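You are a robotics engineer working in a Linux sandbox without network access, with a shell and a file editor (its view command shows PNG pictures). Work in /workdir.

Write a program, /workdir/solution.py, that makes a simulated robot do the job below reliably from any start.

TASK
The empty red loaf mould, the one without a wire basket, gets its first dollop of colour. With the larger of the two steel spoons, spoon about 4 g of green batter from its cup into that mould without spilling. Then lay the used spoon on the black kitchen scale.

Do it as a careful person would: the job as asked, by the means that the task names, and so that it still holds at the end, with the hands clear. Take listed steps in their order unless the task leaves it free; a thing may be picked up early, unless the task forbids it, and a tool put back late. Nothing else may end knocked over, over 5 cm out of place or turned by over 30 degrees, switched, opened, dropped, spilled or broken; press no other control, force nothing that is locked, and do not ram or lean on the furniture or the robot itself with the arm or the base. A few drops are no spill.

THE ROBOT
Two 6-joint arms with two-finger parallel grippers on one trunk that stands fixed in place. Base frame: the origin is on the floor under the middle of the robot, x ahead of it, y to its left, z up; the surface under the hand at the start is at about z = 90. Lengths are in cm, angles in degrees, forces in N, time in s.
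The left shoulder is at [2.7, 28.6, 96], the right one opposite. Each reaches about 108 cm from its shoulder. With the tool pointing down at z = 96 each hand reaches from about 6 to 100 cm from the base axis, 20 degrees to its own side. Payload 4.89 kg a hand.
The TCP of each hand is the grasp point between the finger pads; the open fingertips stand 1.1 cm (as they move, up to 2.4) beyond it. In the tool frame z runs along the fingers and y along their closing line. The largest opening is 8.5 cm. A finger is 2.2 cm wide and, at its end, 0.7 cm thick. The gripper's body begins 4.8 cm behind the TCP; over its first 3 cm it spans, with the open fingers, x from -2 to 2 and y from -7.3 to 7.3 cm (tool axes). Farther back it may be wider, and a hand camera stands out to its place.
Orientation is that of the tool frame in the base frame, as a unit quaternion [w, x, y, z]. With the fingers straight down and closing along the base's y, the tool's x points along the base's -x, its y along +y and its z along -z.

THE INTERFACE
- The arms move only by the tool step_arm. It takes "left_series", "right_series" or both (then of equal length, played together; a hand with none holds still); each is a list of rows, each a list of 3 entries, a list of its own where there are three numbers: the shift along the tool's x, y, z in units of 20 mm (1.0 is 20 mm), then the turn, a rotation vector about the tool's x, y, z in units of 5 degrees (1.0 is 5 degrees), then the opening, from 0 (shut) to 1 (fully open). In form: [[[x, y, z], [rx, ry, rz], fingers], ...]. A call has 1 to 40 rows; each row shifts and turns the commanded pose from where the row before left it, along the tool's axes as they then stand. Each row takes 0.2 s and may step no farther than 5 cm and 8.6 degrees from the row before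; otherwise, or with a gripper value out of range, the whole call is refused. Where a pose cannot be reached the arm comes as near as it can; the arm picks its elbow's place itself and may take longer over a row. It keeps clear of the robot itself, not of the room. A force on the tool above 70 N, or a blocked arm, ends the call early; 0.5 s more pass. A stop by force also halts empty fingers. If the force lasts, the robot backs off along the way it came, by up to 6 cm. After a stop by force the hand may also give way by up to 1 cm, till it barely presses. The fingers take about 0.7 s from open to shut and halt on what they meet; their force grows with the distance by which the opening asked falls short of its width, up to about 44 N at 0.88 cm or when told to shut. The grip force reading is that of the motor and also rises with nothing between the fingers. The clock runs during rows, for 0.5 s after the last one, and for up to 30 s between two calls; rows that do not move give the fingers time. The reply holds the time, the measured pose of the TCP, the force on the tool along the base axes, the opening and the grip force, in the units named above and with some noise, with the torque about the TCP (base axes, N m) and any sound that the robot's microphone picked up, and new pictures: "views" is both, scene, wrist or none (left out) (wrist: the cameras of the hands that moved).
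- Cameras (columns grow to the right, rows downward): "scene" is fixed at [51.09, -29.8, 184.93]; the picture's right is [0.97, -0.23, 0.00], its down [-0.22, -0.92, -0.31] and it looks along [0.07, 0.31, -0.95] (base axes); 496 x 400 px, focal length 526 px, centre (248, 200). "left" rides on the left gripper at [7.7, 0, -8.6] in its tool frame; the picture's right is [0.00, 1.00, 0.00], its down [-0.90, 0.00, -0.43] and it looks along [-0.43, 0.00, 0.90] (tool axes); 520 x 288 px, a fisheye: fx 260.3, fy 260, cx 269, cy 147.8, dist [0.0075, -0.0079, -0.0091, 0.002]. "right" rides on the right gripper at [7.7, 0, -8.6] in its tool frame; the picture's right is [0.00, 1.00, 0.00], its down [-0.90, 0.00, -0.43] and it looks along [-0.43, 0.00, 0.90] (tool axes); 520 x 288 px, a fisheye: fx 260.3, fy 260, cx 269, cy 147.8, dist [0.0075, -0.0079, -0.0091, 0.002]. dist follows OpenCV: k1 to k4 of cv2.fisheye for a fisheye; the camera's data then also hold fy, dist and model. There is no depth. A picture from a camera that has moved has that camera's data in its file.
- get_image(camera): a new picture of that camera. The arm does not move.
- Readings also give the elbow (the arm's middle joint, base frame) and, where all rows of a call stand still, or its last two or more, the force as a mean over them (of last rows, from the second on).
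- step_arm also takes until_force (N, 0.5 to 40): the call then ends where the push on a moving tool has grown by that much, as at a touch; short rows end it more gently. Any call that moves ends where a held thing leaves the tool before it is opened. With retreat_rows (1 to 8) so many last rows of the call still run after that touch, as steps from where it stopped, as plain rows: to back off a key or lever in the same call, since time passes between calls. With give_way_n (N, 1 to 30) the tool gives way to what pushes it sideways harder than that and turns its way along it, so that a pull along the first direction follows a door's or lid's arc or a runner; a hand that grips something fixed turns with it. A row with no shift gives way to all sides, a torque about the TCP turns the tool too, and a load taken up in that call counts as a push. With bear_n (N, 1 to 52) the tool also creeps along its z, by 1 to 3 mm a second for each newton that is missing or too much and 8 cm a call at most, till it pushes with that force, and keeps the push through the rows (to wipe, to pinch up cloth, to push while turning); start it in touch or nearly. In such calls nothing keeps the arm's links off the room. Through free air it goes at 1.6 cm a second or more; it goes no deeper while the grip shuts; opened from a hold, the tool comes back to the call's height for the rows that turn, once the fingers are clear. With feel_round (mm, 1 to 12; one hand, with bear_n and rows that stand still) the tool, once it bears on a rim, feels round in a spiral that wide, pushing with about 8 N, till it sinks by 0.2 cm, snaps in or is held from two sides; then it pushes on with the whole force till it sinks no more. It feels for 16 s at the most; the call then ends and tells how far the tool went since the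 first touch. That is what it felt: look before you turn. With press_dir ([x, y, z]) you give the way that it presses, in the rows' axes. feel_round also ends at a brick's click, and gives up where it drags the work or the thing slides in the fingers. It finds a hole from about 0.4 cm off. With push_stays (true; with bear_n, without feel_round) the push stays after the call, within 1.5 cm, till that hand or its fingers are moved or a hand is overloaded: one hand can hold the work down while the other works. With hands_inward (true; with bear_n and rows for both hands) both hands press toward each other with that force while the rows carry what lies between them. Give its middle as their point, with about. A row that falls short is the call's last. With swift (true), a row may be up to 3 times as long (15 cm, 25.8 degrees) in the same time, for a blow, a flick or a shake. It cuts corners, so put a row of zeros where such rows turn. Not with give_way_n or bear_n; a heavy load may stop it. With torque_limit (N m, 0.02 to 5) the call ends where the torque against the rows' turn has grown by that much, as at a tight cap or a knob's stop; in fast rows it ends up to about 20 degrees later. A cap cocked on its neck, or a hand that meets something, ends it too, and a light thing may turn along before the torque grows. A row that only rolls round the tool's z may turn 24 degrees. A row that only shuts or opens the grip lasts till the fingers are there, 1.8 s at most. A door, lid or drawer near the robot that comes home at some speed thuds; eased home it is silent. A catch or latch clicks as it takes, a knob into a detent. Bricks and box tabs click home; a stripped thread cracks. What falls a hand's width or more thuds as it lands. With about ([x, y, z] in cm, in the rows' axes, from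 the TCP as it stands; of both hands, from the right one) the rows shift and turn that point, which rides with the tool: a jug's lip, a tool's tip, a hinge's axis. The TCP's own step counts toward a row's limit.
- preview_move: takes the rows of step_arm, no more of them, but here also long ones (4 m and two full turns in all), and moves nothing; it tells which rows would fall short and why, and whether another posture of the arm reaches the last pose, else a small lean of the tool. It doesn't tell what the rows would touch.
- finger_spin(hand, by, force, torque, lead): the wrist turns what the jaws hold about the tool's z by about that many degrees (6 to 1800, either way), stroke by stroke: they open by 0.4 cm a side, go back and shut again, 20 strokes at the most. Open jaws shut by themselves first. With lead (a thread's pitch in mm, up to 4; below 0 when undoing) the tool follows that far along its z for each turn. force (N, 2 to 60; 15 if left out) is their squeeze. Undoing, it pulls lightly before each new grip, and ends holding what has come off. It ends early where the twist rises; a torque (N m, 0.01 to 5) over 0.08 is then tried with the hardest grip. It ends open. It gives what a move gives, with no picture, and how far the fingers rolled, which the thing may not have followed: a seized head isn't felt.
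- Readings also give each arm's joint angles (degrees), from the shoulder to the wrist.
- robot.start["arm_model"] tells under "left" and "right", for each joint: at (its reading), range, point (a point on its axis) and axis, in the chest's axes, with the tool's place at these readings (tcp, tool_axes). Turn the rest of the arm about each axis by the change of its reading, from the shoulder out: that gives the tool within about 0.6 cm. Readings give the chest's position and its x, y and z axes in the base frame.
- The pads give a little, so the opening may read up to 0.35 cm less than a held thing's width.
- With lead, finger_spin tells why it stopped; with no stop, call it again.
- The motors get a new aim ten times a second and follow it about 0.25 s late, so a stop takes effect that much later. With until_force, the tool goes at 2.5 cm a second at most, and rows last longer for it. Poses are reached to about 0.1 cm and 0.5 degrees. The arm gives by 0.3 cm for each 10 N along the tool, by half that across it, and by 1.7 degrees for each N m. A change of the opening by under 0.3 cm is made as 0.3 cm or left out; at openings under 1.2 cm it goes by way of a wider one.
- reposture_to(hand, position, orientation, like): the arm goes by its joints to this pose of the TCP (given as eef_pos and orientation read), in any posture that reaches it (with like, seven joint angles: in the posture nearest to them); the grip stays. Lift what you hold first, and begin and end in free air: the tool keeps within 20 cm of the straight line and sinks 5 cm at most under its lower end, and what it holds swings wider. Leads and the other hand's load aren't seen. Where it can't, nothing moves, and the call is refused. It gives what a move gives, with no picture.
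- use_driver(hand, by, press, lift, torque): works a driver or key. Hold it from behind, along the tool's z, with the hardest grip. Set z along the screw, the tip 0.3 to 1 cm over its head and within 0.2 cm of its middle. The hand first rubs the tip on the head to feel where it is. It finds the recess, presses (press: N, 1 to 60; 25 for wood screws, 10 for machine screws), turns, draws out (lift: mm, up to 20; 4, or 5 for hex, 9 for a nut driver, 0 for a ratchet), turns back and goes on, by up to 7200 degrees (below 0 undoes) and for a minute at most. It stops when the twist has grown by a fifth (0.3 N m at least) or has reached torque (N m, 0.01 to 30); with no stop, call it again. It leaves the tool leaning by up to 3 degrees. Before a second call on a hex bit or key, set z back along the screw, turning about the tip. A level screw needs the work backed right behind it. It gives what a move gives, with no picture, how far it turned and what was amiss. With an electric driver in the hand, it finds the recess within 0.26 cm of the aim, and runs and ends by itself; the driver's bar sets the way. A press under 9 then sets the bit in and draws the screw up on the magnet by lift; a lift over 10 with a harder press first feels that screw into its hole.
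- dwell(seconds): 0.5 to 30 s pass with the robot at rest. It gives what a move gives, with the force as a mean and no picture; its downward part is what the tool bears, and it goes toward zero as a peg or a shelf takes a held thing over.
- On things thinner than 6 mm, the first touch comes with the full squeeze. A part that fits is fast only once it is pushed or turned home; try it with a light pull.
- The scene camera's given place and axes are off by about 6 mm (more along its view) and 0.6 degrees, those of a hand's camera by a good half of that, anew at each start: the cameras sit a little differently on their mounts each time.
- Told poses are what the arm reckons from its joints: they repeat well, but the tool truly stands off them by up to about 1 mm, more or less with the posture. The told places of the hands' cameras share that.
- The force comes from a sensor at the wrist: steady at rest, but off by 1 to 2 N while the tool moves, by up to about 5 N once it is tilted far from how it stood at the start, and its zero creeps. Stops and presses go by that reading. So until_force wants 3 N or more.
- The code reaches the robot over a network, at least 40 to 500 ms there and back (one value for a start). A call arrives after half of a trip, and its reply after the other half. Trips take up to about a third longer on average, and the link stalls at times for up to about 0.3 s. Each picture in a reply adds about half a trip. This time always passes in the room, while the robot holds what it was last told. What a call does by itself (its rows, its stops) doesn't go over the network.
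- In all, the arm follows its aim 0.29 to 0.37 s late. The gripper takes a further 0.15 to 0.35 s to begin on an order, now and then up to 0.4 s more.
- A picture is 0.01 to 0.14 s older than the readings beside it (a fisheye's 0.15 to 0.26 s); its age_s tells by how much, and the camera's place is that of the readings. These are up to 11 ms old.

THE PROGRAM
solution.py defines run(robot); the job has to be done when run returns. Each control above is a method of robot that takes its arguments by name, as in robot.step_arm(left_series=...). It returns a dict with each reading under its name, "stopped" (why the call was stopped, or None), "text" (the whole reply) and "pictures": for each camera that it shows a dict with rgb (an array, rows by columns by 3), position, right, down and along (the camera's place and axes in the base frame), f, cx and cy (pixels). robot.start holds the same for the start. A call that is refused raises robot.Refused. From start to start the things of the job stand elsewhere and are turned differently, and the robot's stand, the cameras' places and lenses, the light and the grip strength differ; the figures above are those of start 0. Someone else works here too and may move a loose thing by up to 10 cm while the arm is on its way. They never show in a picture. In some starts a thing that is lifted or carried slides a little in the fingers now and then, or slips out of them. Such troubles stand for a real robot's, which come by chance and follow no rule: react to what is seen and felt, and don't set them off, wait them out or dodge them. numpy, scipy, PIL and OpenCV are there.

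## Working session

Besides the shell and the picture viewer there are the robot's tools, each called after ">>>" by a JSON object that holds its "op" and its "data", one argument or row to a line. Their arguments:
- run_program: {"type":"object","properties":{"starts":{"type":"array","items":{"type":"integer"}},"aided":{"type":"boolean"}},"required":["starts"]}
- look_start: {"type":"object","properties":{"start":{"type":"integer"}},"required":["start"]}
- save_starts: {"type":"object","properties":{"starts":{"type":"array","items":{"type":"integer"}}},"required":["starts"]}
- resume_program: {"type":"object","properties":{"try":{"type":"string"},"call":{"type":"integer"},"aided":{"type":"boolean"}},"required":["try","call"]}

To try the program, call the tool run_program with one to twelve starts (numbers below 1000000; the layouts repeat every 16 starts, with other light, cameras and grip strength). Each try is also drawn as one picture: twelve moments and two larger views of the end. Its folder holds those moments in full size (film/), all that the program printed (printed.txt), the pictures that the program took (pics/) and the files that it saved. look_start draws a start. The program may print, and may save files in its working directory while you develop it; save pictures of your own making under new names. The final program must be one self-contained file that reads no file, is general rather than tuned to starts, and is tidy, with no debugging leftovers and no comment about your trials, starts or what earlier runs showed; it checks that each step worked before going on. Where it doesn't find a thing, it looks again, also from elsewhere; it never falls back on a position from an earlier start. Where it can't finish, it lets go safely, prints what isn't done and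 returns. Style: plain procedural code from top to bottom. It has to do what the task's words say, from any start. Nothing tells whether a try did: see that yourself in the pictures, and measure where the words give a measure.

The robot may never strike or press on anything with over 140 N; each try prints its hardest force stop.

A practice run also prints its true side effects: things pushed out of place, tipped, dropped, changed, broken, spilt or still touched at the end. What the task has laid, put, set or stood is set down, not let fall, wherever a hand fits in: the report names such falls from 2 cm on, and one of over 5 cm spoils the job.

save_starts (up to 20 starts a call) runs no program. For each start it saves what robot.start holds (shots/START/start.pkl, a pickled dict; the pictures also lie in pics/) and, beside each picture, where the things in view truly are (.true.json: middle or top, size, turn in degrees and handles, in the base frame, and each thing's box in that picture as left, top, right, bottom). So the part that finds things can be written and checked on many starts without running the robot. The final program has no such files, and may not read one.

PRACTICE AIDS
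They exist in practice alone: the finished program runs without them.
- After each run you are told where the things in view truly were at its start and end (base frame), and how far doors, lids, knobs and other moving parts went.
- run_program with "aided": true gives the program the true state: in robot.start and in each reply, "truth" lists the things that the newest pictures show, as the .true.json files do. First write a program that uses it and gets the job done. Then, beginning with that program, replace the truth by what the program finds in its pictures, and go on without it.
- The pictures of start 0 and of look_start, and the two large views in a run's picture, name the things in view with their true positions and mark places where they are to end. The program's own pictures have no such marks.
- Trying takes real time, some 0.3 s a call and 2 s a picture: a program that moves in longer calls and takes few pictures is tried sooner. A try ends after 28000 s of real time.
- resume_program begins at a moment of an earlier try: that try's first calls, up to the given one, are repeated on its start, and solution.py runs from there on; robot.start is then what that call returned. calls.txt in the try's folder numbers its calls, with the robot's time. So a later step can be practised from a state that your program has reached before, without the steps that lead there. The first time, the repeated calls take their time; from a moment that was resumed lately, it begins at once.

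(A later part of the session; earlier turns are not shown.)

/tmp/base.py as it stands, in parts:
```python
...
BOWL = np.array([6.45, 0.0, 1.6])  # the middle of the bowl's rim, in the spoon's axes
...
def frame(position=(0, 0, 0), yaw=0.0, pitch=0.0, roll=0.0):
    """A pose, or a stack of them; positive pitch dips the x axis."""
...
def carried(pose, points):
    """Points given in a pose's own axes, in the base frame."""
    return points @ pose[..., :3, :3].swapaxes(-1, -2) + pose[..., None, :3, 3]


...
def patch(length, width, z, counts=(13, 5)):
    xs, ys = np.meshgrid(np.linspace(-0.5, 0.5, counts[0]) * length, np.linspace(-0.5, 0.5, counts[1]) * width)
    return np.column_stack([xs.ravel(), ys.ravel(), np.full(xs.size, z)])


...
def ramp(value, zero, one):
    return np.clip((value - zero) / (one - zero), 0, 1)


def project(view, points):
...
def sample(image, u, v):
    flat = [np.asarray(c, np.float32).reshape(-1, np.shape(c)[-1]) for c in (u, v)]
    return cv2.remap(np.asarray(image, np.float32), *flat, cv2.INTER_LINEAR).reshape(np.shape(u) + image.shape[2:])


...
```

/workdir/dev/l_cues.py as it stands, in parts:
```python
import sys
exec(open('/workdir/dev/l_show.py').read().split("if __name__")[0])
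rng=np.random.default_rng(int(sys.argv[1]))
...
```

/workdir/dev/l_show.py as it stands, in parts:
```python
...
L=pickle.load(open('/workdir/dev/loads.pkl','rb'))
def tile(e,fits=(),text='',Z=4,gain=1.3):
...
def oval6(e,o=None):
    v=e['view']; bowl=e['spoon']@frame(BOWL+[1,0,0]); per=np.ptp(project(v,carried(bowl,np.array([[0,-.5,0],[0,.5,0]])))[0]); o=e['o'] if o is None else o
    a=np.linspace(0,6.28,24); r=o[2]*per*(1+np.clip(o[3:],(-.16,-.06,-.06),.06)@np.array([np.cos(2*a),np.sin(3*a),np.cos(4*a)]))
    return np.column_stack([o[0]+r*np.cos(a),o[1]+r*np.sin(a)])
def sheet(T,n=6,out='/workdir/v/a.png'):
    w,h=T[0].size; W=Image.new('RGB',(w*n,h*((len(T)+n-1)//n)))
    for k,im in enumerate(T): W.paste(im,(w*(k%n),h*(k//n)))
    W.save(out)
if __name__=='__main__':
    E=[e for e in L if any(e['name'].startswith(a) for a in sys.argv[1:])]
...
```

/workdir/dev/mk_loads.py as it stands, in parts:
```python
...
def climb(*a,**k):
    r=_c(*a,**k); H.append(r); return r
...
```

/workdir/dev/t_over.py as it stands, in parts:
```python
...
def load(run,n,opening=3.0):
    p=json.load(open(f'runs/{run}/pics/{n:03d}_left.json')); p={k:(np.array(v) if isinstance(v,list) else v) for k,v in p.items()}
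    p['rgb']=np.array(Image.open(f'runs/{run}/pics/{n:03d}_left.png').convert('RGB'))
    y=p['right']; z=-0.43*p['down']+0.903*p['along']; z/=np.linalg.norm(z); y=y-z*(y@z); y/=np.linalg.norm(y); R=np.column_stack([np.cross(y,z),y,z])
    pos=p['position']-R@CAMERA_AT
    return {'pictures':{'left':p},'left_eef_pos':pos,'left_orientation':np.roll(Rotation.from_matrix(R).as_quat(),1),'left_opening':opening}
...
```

View /workdir/v/a.png

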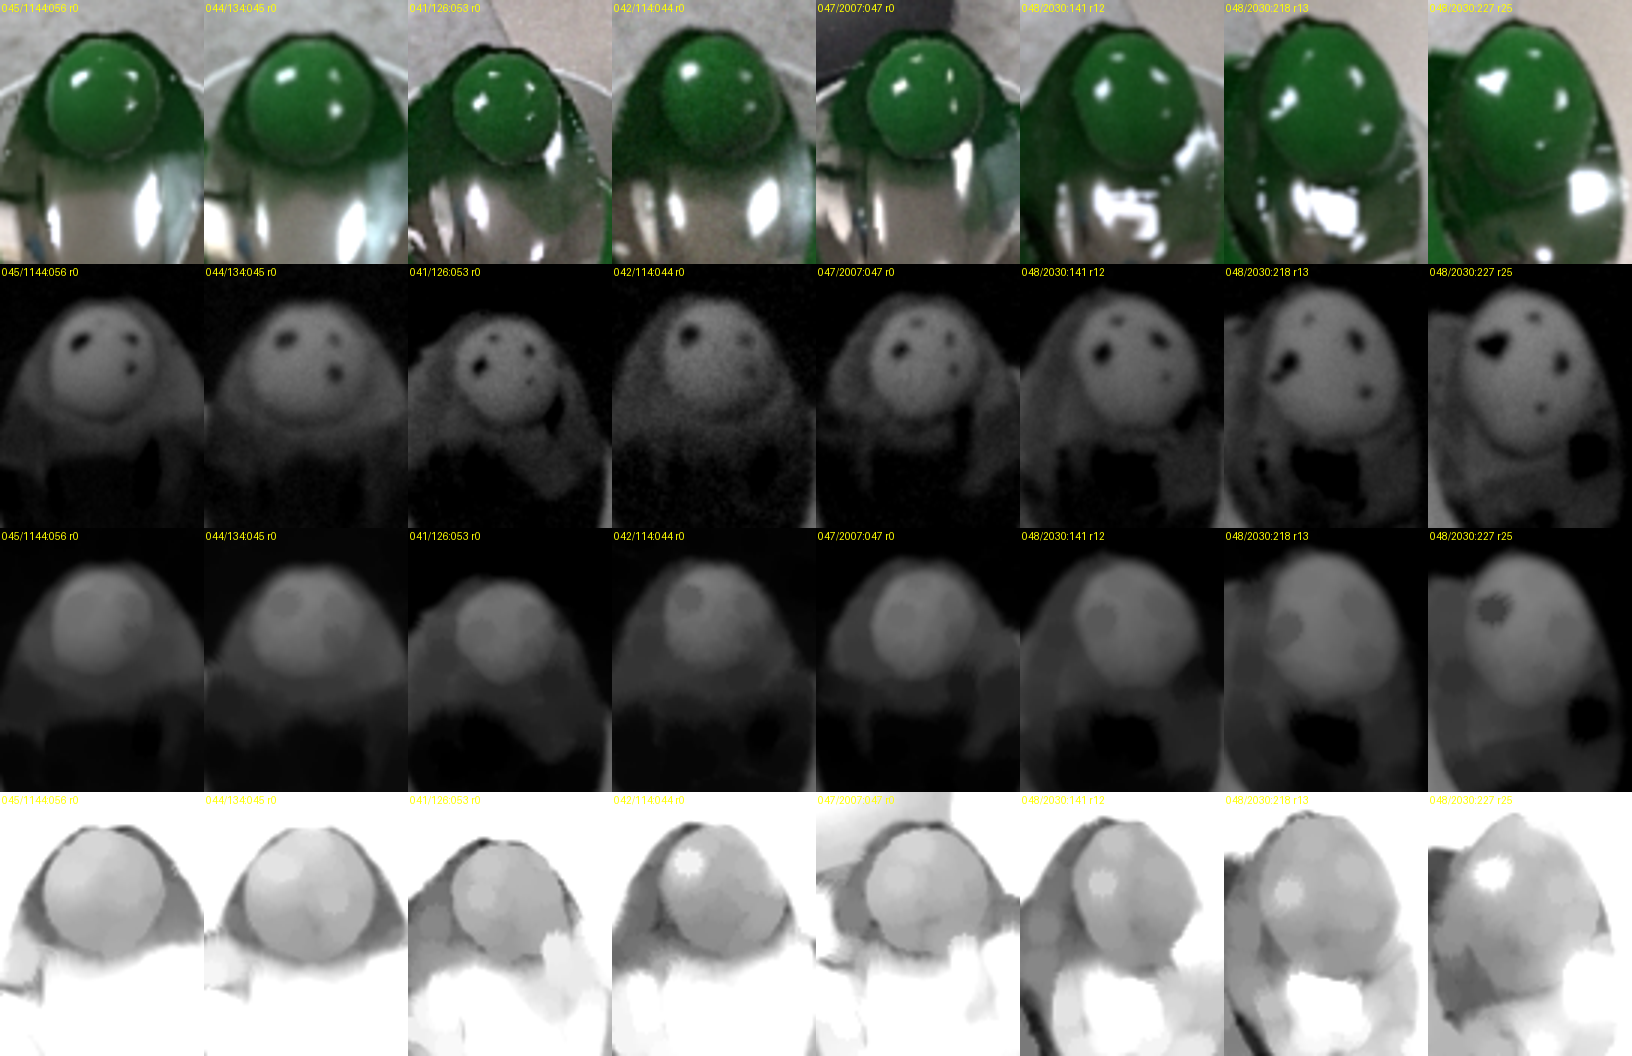

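```bash
cd /workdir && cat > dev/l_new.py <<'E'
import sys
exec(open('/workdir/dev/l_show.py').read().split("if __name__")[0])
from multiprocessing import Pool
def fit(e,PAR=None):
    view=e['view']; bowl=e['spoon']@frame(BOWL+[1,0,0])
    per_cm = np.ptp(project(view, carried(bowl, np.array([[0, -0.5, 0], [0, 0.5, 0]])))[0])
    glint = cv2.getStructuringElement(cv2.MORPH_ELLIPSE, (11, 11))
    rgb = cv2.GaussianBlur(view["rgb"], (0, 0), 0.7)
    light = cv2.morphologyEx(np.log(rgb @ [1, 0.25, 1] + 20), cv2.MORPH_OPEN, glint)
    chroma = cv2.morphologyEx(rgb @ [-0.5, 1, -0.5], cv2.MORPH_CLOSE, glint)
    green = view["kinds"]["green"]
    angles = np.linspace(0, 2 * np.pi, 72, endpoint=False)
    bulges = np.array([np.cos(2 * angles), np.sin(3 * angles), np.cos(4 * angles)])
    def parts(ovals):
        u, v, radius = np.maximum(ovals[:, :3], 0.35).T[..., None]
        radii = radius * per_cm * (1 + np.clip(ovals[:, 3:], (-0.16, -0.06, -0.06), 0.06) @ bulges)
        def ring(image, beyond):
            return sample(image, u + (radii + beyond) * np.cos(angles), v + (radii + beyond) * np.sin(angles))
        rim = np.maximum(np.tanh((ring(light, -1.2) - ring(light, 1.2)) / 0.2), 0) * ring(green, -3) * ring(green, 1.5)
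        body = np.tanh((ring(chroma, -4) - ring(chroma, 0.5)) / 15) * ramp(ring(chroma, -4), 20, 45)
        return (rim * radius ** 0.3).mean(-1), (body * radius ** 0.3).mean(-1)
    def score(ovals):
        a,b=parts(ovals); return (a+b)/2
    middles = np.column_stack(project(view, carried(bowl, patch(2.7, 1.2, 0, (28, 13)))))
    sizes = [np.array([[*middle, radius, 0, 0, 0] for middle in middles]) for radius in np.arange(0.4, 1.8, 0.1)]
    fits = [climb(score, ovals[score(ovals).argmax()], [0.7, 1.5, 0.04, 0.05, 0.02, 0.02], count=150) for ovals in sizes]
    oval, match = max(fits, key=lambda fit: fit[1])
    return oval,match,[float(x[0]) for x in parts(oval[None])]
if __name__=='__main__':
    cv2.setNumThreads(1)
    R=Pool(2).map(fit,L,8); pickle.dump(R,open('/tmp/lnew.pkl','wb'))
E
time OMP_NUM_THREADS=1 python3 dev/l_new.py
cat > dev/l_cmp.py <<'E'
import sys
exec(open('/workdir/dev/l_show.py').read().split("if __name__")[0])
R=pickle.load(open('/tmp/lnew.pkl','rb'))
g6=np.array([e['g'] for e in L]); m6=np.array([e['m'] for e in L]); g7=np.array([2.68*max(r[0][2],.35)**2.5 for r in R]); m7=np.array([r[1] for r in R]); roll=np.array([e['slip'][5] for e in L])
good=(m6>.62)&(g6>1)&(abs(roll)<8)
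q=g7[good]/g6[good]; print(good.sum(),np.percentile(q,[0,1,5,25,50,75,95,99,100]).round(3))
print('m7 loaded',np.percentile(m7[g6>1],[0,1,5,25,50]).round(2),'m7 empty',np.percentile(m7[m6<.3],[50,75,95,99,100]).round(2))
def t(i): 
    e=L[i]; return tile(e,[(oval6(e),(255,0,0)),(oval6(e,R[i][0]),(255,255,0))],'g6 %.1f m %.2f | g7 %.1f m %.2f (%.2f %.2f)'%(g6[i],m6[i],g7[i],m7[i],*R[i][2]))
if len(sys.argv)>1:
    I=eval(sys.argv[1]); print(len(I)); sheet([t(i) for i in list(I)[:24]])
E
python3 dev/l_cmp.py "[i for i,e in enumerate(L) if e['name'].startswith('048/2030')]"
```

```text
283 [0.547 0.593 0.683 0.954 1.007 1.024 1.049 1.065 1.091]
m7 loaded [0.33 0.38 0.41 0.46 0.5 ] m7 empty [0.06 0.09 0.12 0.14 0.15]
35
real	0m46.275s
user	1m30.347s
sys	0m0.643s
```

View /workdir/v/a.png

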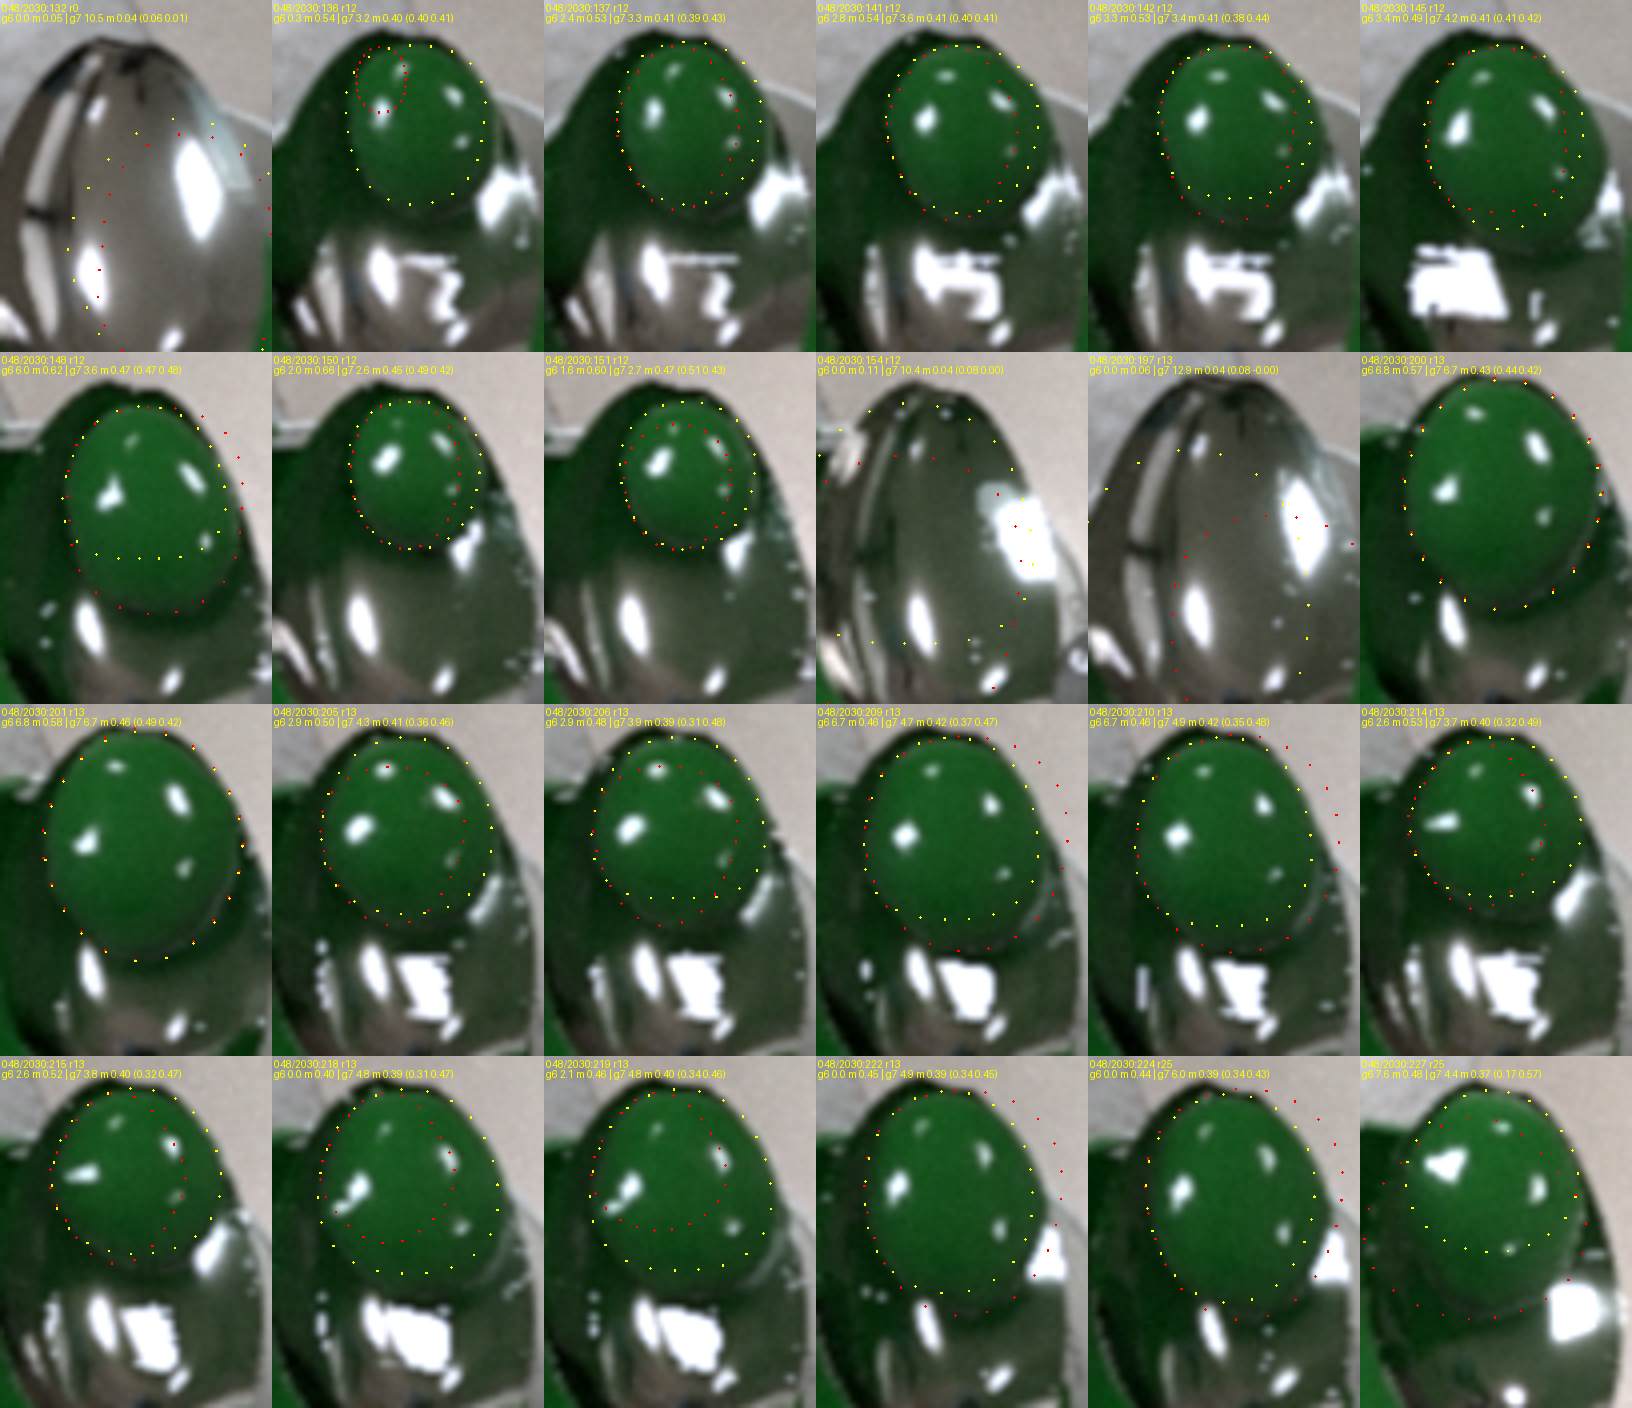

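```bash
cd /workdir && cat > dev/l_new.py <<'E'
import sys,os
exec(open('/workdir/dev/l_show.py').read().split("if __name__")[0])
from multiprocessing import Pool
W=eval(os.environ.get('W','(0.4,0.3)'))
def fit(e,PAR=None):
    view=e['view']; bowl=e['spoon']@frame(BOWL+[1,0,0])
    per_cm = np.ptp(project(view, carried(bowl, np.array([[0, -0.5, 0], [0, 0.5, 0]])))[0])
    middles = np.column_stack(project(view, carried(bowl, patch(2.7, 1.2, 0, (28, 13)))))
    light = cv2.GaussianBlur(np.log(view["rgb"] @ [1, 0.25, 1] + 20), (0, 0), 0.7)
    chroma = cv2.morphologyEx(cv2.GaussianBlur(view["rgb"] @ [-0.5, 1, -0.5], (0, 0), 1.0), cv2.MORPH_CLOSE, cv2.getStructuringElement(cv2.MORPH_ELLIPSE, (13, 13)))
    peak=np.percentile(sample(chroma, *middles.T), 90)
    chroma /= max(peak, 45)
    green = view["kinds"]["green"]
    angles = np.linspace(0, 2 * np.pi, 72, endpoint=False)
    bulges = np.array([np.cos(2 * angles), np.sin(3 * angles), np.cos(4 * angles)])
    def parts(ovals):
        u, v, radius = np.maximum(ovals[:, :3], 0.35).T[..., None]
        radii = radius * per_cm * (1 + np.clip(ovals[:, 3:], (-0.16, -0.06, -0.06), 0.06) @ bulges)
        def ring(image, beyond):
            return sample(image, u + (radii + beyond) * np.cos(angles), v + (radii + beyond) * np.sin(angles))
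        rim = np.maximum(np.tanh((ring(light, -1.2) - ring(light, 1.2)) / 0.2), 0) * ring(green, -3) * ring(green, 1.5)
        outside = ramp(ring(chroma, 1), 0.85, 0.6)
        body = ramp(ring(chroma, -4), 0.35, 0.7)
        return (rim * outside).mean(-1), (body * outside).mean(-1)
    def score(ovals):
        a,b=parts(ovals); return (a+W[0]*b)/(1+W[0])*np.maximum(ovals[:,2],.35)**W[1]
    sizes = [np.array([[*middle, radius, 0, 0, 0] for middle in middles]) for radius in np.arange(0.4, 1.8, 0.1)]
    fits = [climb(score, ovals[score(ovals).argmax()], [0.7, 1.5, 0.04, 0.05, 0.02, 0.02], count=150) for ovals in sizes]
    oval, match = max(fits, key=lambda fit: fit[1])
    return oval,match,[float(x[0]) for x in parts(oval[None])],peak
if __name__=='__main__':
    cv2.setNumThreads(1)
    R=Pool(2).map(fit,L,8); pickle.dump(R,open('/tmp/lnew.pkl','wb'))
E
time OMP_NUM_THREADS=1 W="(0.8,0.1)" python3 dev/l_new.py
python3 dev/l_cmp.py "[i for i,e in enumerate(L) if e['name'].startswith('048/2030')]"
```

```text
283 [0.514 0.564 0.613 0.945 0.979 0.989 0.999 1.024 1.056]
m7 loaded [0.56 0.59 0.64 0.7  0.74] m7 empty [0.12 0.2  0.28 0.37 0.4 ]
35
real	0m46.413s
user	1m30.443s
sys	0m0.712s
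```

View /workdir/v/a.png

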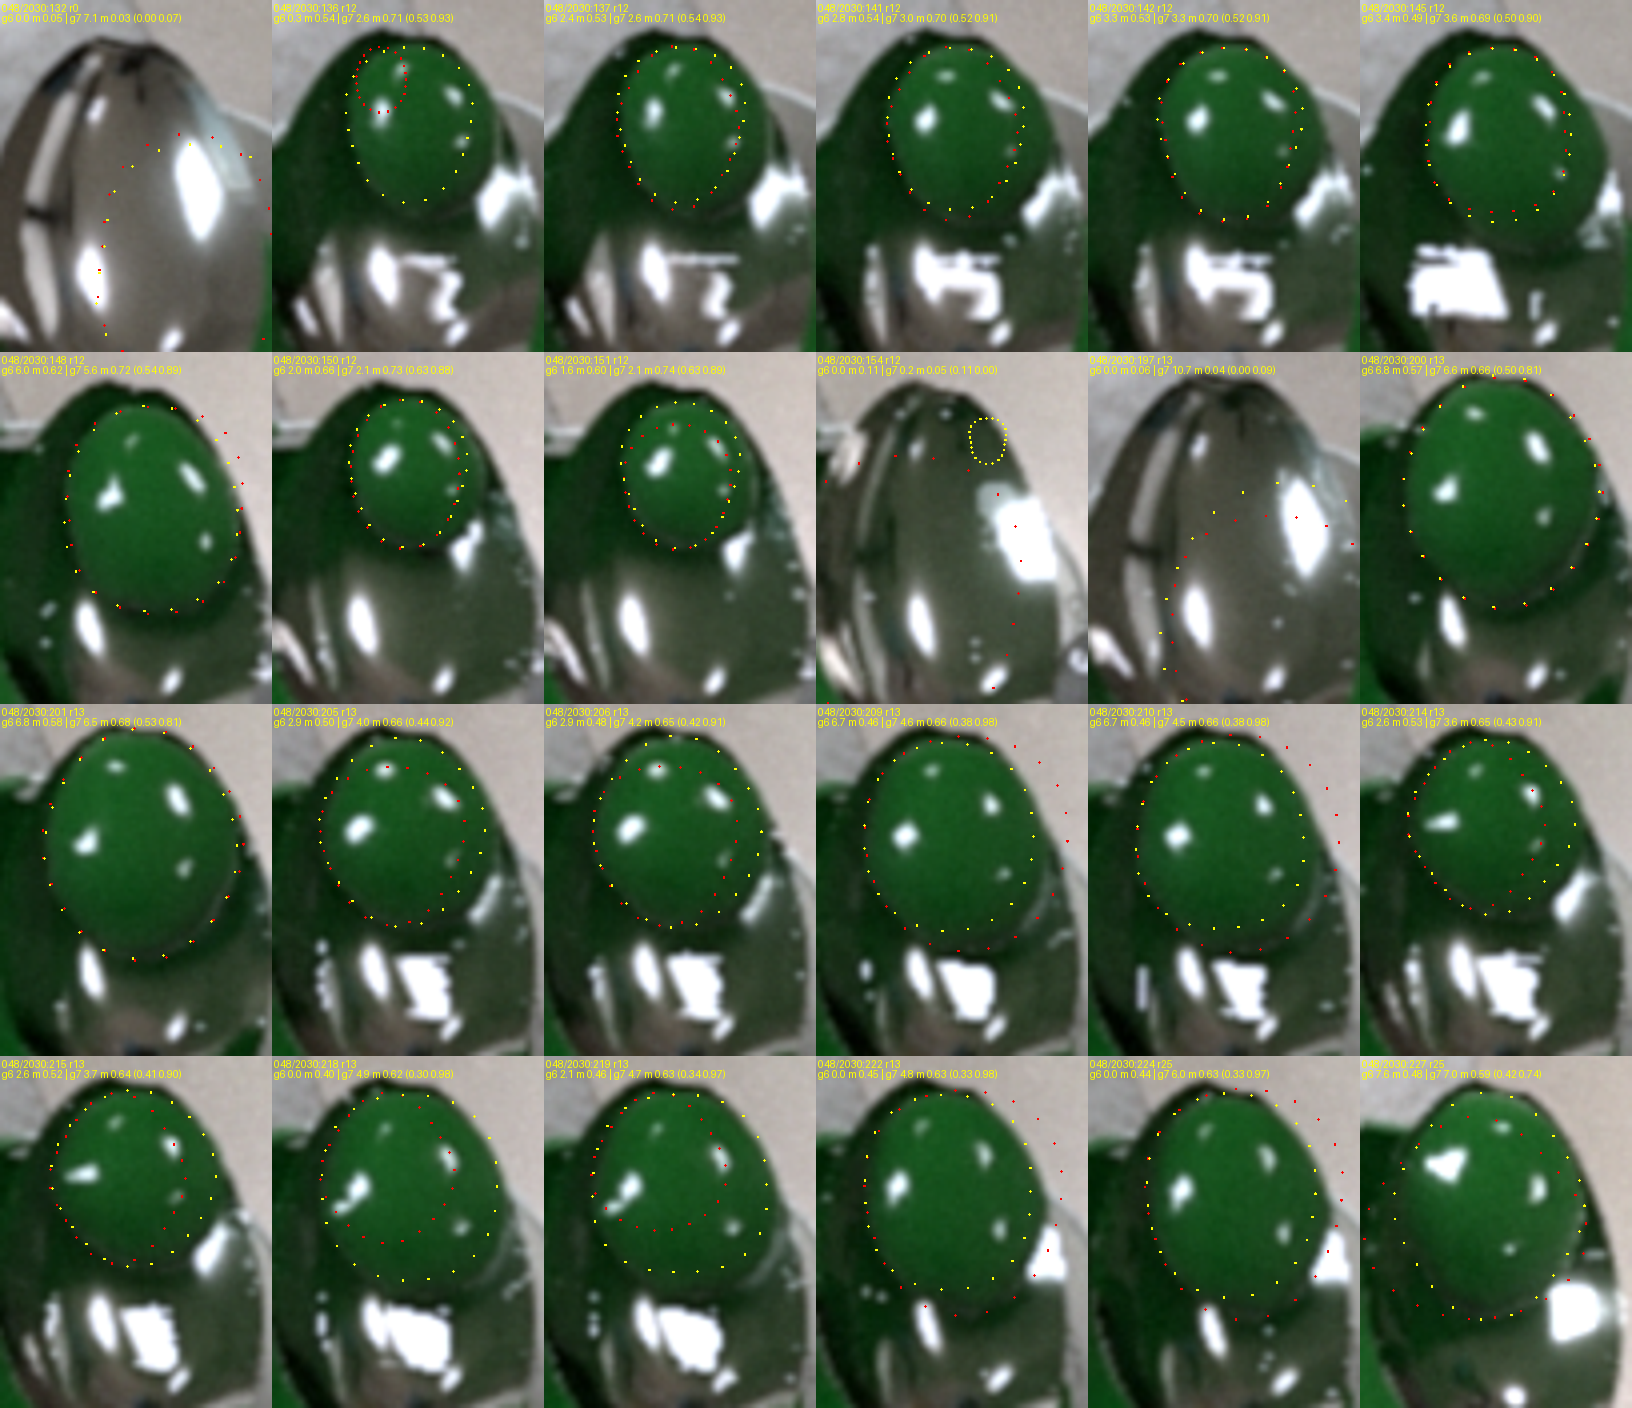

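```bash
cd /workdir && python3 dev/l_cmp.py "np.flatnonzero(good&(g7<.85*g6))[::2]"
```

```text
283 [0.514 0.564 0.613 0.945 0.979 0.989 0.999 1.024 1.056]
m7 loaded [0.56 0.59 0.64 0.7  0.74] m7 empty [0.12 0.2  0.28 0.37 0.4 ]
27
```

View /workdir/v/a.png

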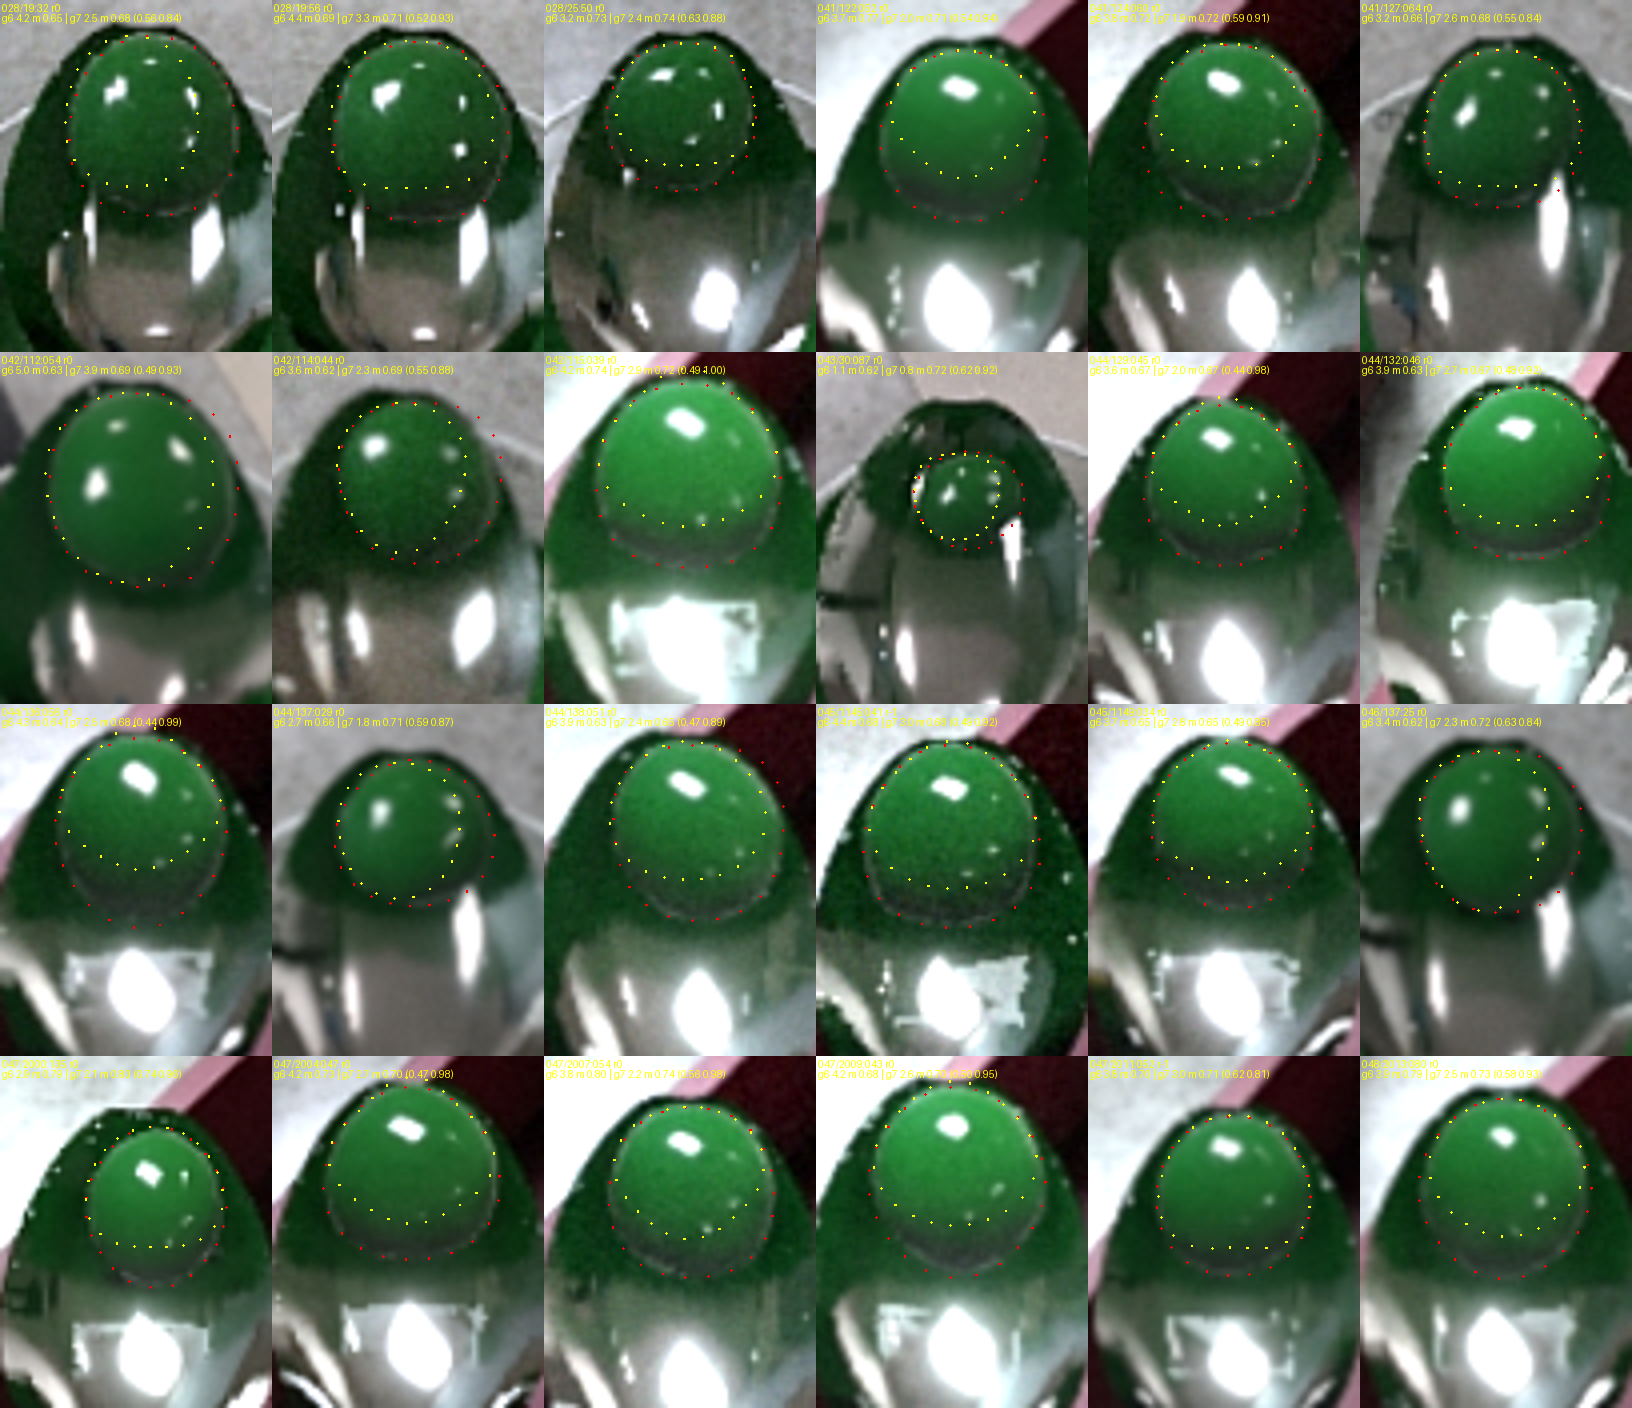

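```bash
cd /workdir && cat > dev/l_geo.py <<'E'
exec(open('/workdir/dev/l_show.py').read().split("if __name__")[0])
import matplotlib; matplotlib.use('Agg'); import matplotlib.pyplot as plt
rows=[]
for e in L:
    if e['m']<.6 or e['g']<.8: continue
    v=e['view']; bowl=e['spoon']@frame(BOWL+[1,0,0])
    g=patch(4,3,0,(81,61)); u,w=project(v,carried(bowl,g)); i=np.argmin(np.hypot(u-e['o'][0],w-e['o'][1]))
    per=np.ptp(project(v,carried(bowl,np.array([[0,-.5,0],[0,.5,0]])))[0])
    rows.append([e['o'][2],g[i,0],g[i,1],*np.clip(e['o'][3:],(-.16,-.06,-.06),.06),e['slip'][5],e['slip'][4],per])
R=np.array(rows); print(len(R)); f,a=plt.subplots(2,4,figsize=(18,9)); a=a.ravel()
for k,n in enumerate(['x','y','cos2','sin3','cos4']): a[k].scatter(R[:,0],R[:,k+1],c=R[:,6],s=10,cmap='jet'); a[k].set_title(n)
a[5].scatter(R[:,6],R[:,2]); a[5].set_title('y vs roll'); a[6].scatter(R[:,7],R[:,1]); a[6].set_title('x vs dip'); a[7].hist(R[:,8])
plt.tight_layout(); plt.savefig('/workdir/v/a.png',dpi=80)
E
python3 dev/l_geo.py
```

```text
Traceback (most recent call last):
  File "/workdir/dev/l_geo.py", line 2, in <module>
    import matplotlib; matplotlib.use('Agg'); import matplotlib.pyplot as plt
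    ^^^^^^^^^^^^^^^^^
ModuleNotFoundError: No module named 'matplotlib'
```

View /workdir/v/a.png

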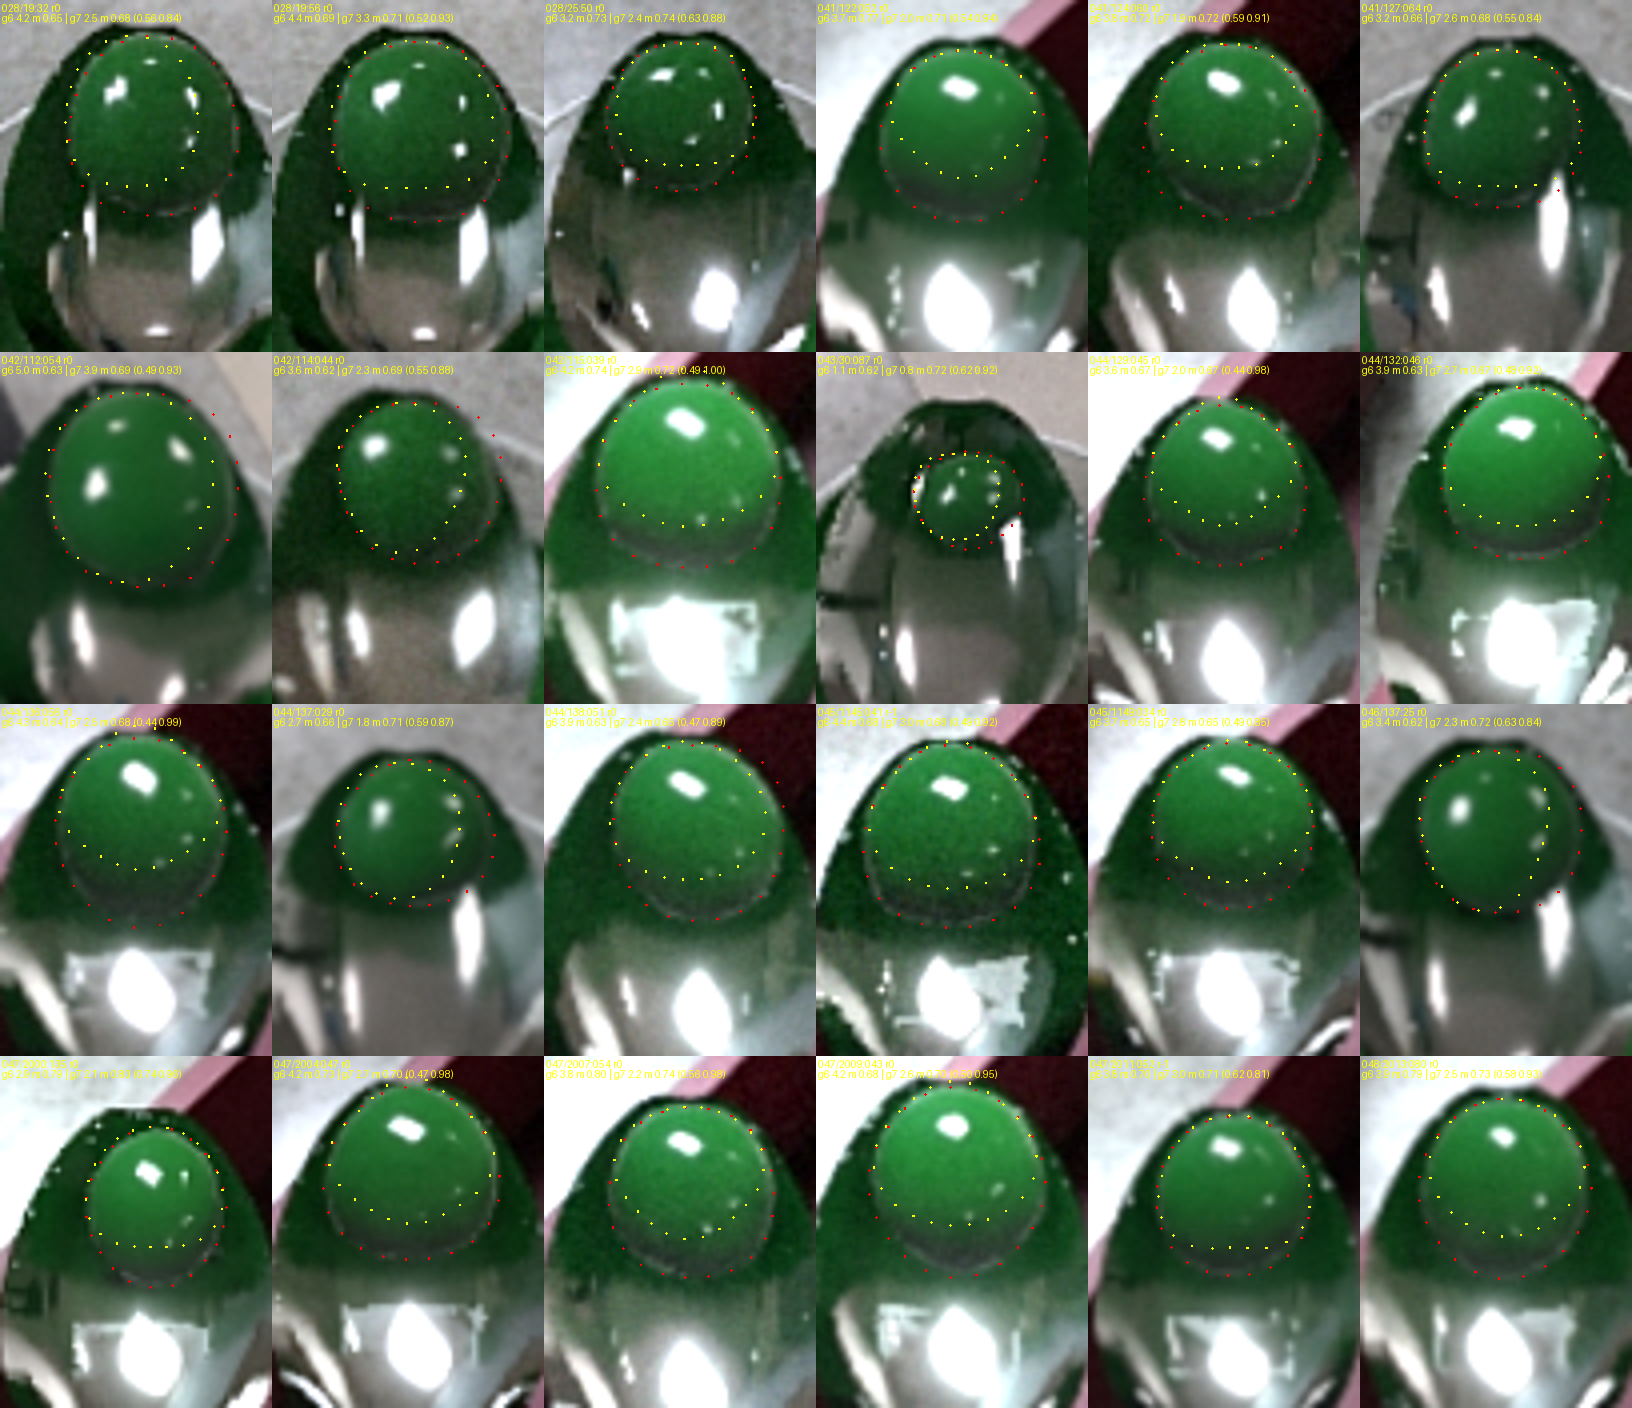

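```bash
cd /workdir && cat > dev/l_geo.py <<'E'
exec(open('/workdir/dev/l_show.py').read().split("if __name__")[0])
np.set_printoptions(precision=3,suppress=True,linewidth=200)
rows=[]
for e in L:
    if e['m']<.62 or e['g']<.6: continue
    v=e['view']; bowl=e['spoon']@frame(BOWL+[1,0,0])
    g=patch(4,3,0,(81,61)); u,w=project(v,carried(bowl,g)); i=np.argmin(np.hypot(u-e['o'][0],w-e['o'][1]))
    per=np.ptp(project(v,carried(bowl,np.array([[0,-.5,0],[0,.5,0]])))[0])
    rows.append([e['o'][2],g[i,0],g[i,1],*np.clip(e['o'][3:],(-.16,-.06,-.06),.06),e['slip'][5],e['slip'][4],per])
R=np.array(rows); print(len(R)); print('r x y cos2 sin3 cos4 roll dip per')
for lo,hi in((.5,.8),(.8,1),(1,1.1),(1.1,1.2),(1.2,1.3),(1.3,1.4),(1.4,1.8)):
    S=R[(R[:,0]>lo)&(R[:,0]<=hi)&(abs(R[:,6])<5)]; print(len(S),S.mean(0),S.std(0)[1:6])
print(R[abs(R[:,6])>=5])
E
python3 dev/l_geo.py
```

```text
334
r x y cos2 sin3 cos4 roll dip per
2 [ 0.647  0.45   0.05   0.06  -0.01  -0.003  0.     0.    18.207] [0.5   0.2   0.    0.015 0.024]
32 [ 0.949  0.358 -0.031  0.009  0.008  0.002 -0.054  0.042 18.095] [0.151 0.106 0.034 0.016 0.012]
43 [ 1.058  0.22  -0.03   0.005  0.007 -0.004  0.     0.    18.427] [0.175 0.101 0.021 0.021 0.013]
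115 [ 1.157  0.196 -0.03  -0.009  0.01  -0.004  0.018  0.339 18.307] [0.179 0.098 0.017 0.022 0.012]
74 [ 1.235  0.112 -0.03  -0.019  0.019 -0.005 -0.06   1.252 18.301] [0.21  0.092 0.016 0.019 0.011]
12 [ 1.327 -0.004 -0.008 -0.036  0.024 -0.001  0.275  2.352 18.019] [0.254 0.045 0.021 0.013 0.008]
4 [ 1.411 -0.1   -0.037 -0.054  0.012  0.004 -0.371 -0.292 18.164] [0.071 0.041 0.006 0.017 0.014]
[[  1.211   0.3    -0.05   -0.027   0.025  -0.003 -15.348  -0.647  17.942]
 [  1.205   0.35    0.     -0.006   0.04   -0.014  13.23   -2.14   17.176]
 [  1.22    0.35    0.     -0.023   0.028   0.01   13.23   -2.14   17.125]
 [  0.823   0.8    -0.1    -0.001  -0.024  -0.007  13.23   -2.14   17.25 ]
 [  1.224   0.3     0.05    0.007   0.042   0.001  13.23   -2.14   17.216]
 [  1.191   0.35    0.05   -0.002   0.031  -0.009  13.23   -2.14   17.193]
 [  1.131   0.45    0.05   -0.011   0.013   0.003  13.23   -2.14   17.245]
 [  1.224   0.35    0.05   -0.026   0.009   0.014  13.23   -2.14   17.211]
 [  1.046   0.5     0.     -0.001   0.005  -0.003  13.23   -2.14   17.194]
 [  1.007   0.55    0.     -0.036  -0.053   0.008  13.23   -2.14   17.259]
 [  1.295  -0.25    0.15   -0.011   0.044  -0.003 -17.26   20.183  15.575]
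 [  1.332  -0.25    0.05   -0.006   0.016   0.001  -7.934  23.414  15.499]
 [  1.199  -0.6    -0.15    0.042   0.032  -0.003  -7.934  23.414  15.415]
 [  1.518  -0.2     0.05   -0.112   0.023  -0.    -13.882   4.042  16.399]
 [  1.267   0.15    0.05   -0.042   0.004   0.015  14.404   1.843  17.141]
 [  1.255   0.1     0.1    -0.052  -0.009   0.008  14.404   1.843  17.141]
 [  1.207   0.15    0.1    -0.035   0.      0.02   14.404   1.843  17.142]
 [  1.214   0.2     0.1    -0.082   0.02    0.003  14.404   1.843  17.144]
 [  1.184   0.25    0.05   -0.002  -0.001   0.003  14.852  -0.516  18.103]
 [  1.093   0.35   -0.25   -0.019  -0.031  -0.027  11.728   0.487  18.748]
 [  1.172   0.25   -0.35   -0.048  -0.052  -0.036  11.728   0.487  18.748]
 [  0.952   0.55   -0.2     0.06    0.03    0.018  11.728   0.487  18.747]
 [  1.      0.35    0.1    -0.126  -0.02    0.041  12.26   -2.183  17.822]
 [  1.202   0.35   -0.25    0.032  -0.022  -0.007  12.26   -2.183  17.822]
 [  1.318   0.15   -0.25   -0.018  -0.008  -0.008  12.26   -2.183  17.822]
 [  1.314   0.15   -0.25   -0.009  -0.007  -0.028  12.26   -2.183  17.823]
 [  1.      0.3     0.05   -0.124   0.011   0.06   12.26   -2.183  17.821]
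 [  1.244   0.3    -0.3    -0.005  -0.024  -0.004  12.26   -2.183  17.824]
 [  1.35    0.15   -0.3    -0.054  -0.052  -0.004  12.26   -2.183  17.823]
 [  1.343   0.1    -0.25   -0.059  -0.043  -0.011  12.26   -2.183  17.823]
 [  0.954   0.4     0.05   -0.16   -0.014   0.033  12.26   -2.183  17.823]
 [  0.941   0.4     0.05   -0.16   -0.013   0.046  12.26   -2.183  17.822]
 [  1.332   0.25   -0.3    -0.012  -0.044  -0.024  12.26   -2.183  17.821]
 [  1.332   0.25   -0.3    -0.014  -0.043  -0.036  12.26   -2.183  17.825]
 [  1.179   0.35   -0.25   -0.002  -0.044  -0.012  12.26   -2.183  17.821]
 [  1.142   0.25   -0.25   -0.051  -0.034   0.001  12.26   -2.183  17.822]
 [  1.179   0.25   -0.25   -0.041  -0.06   -0.001  11.703   0.096  18.668]
 [  1.168   0.3    -0.2    -0.016   0.006  -0.012  13.837   1.509  17.375]
 [  1.137   0.35   -0.05   -0.026   0.019  -0.016  13.435  -1.329  17.861]
 [  0.718   0.85    0.      0.06    0.02   -0.035  12.047  -1.826  18.854]
 [  1.191   0.25    0.05   -0.048  -0.024   0.013  16.818  -0.478  17.835]
 [  1.171   0.35   -0.05   -0.058   0.004   0.009  12.064  -0.905  17.77 ]
 [  1.264  -0.05    0.05   -0.082   0.001   0.009  13.5     1.218  17.167]
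 [  1.263  -0.05    0.05   -0.085   0.      0.01   13.5     1.218  17.167]
 [  1.351   0.      0.     -0.112   0.028   0.01   23.941  -0.825  15.947]
 [  1.195   0.35    0.     -0.019   0.044  -0.001  15.914   0.096  17.592]
 [  1.379  -0.1    -0.25   -0.087  -0.019  -0.031  12.083   1.785  17.811]
 [  0.89    0.4     0.05   -0.16   -0.006   0.019  12.083   1.785  17.811]
 [  1.409   0.05   -0.4    -0.043  -0.06   -0.027  11.96   -1.719  18.346]
 [  1.37   -0.05   -0.35   -0.039  -0.033  -0.02   11.96   -1.719  18.344]
 [  0.669   0.75    0.05   -0.067   0.037   0.038  11.96   -1.719  18.345]
 [  0.777   0.7    -0.15    0.046   0.019   0.008  11.96   -1.719  18.345]]
```

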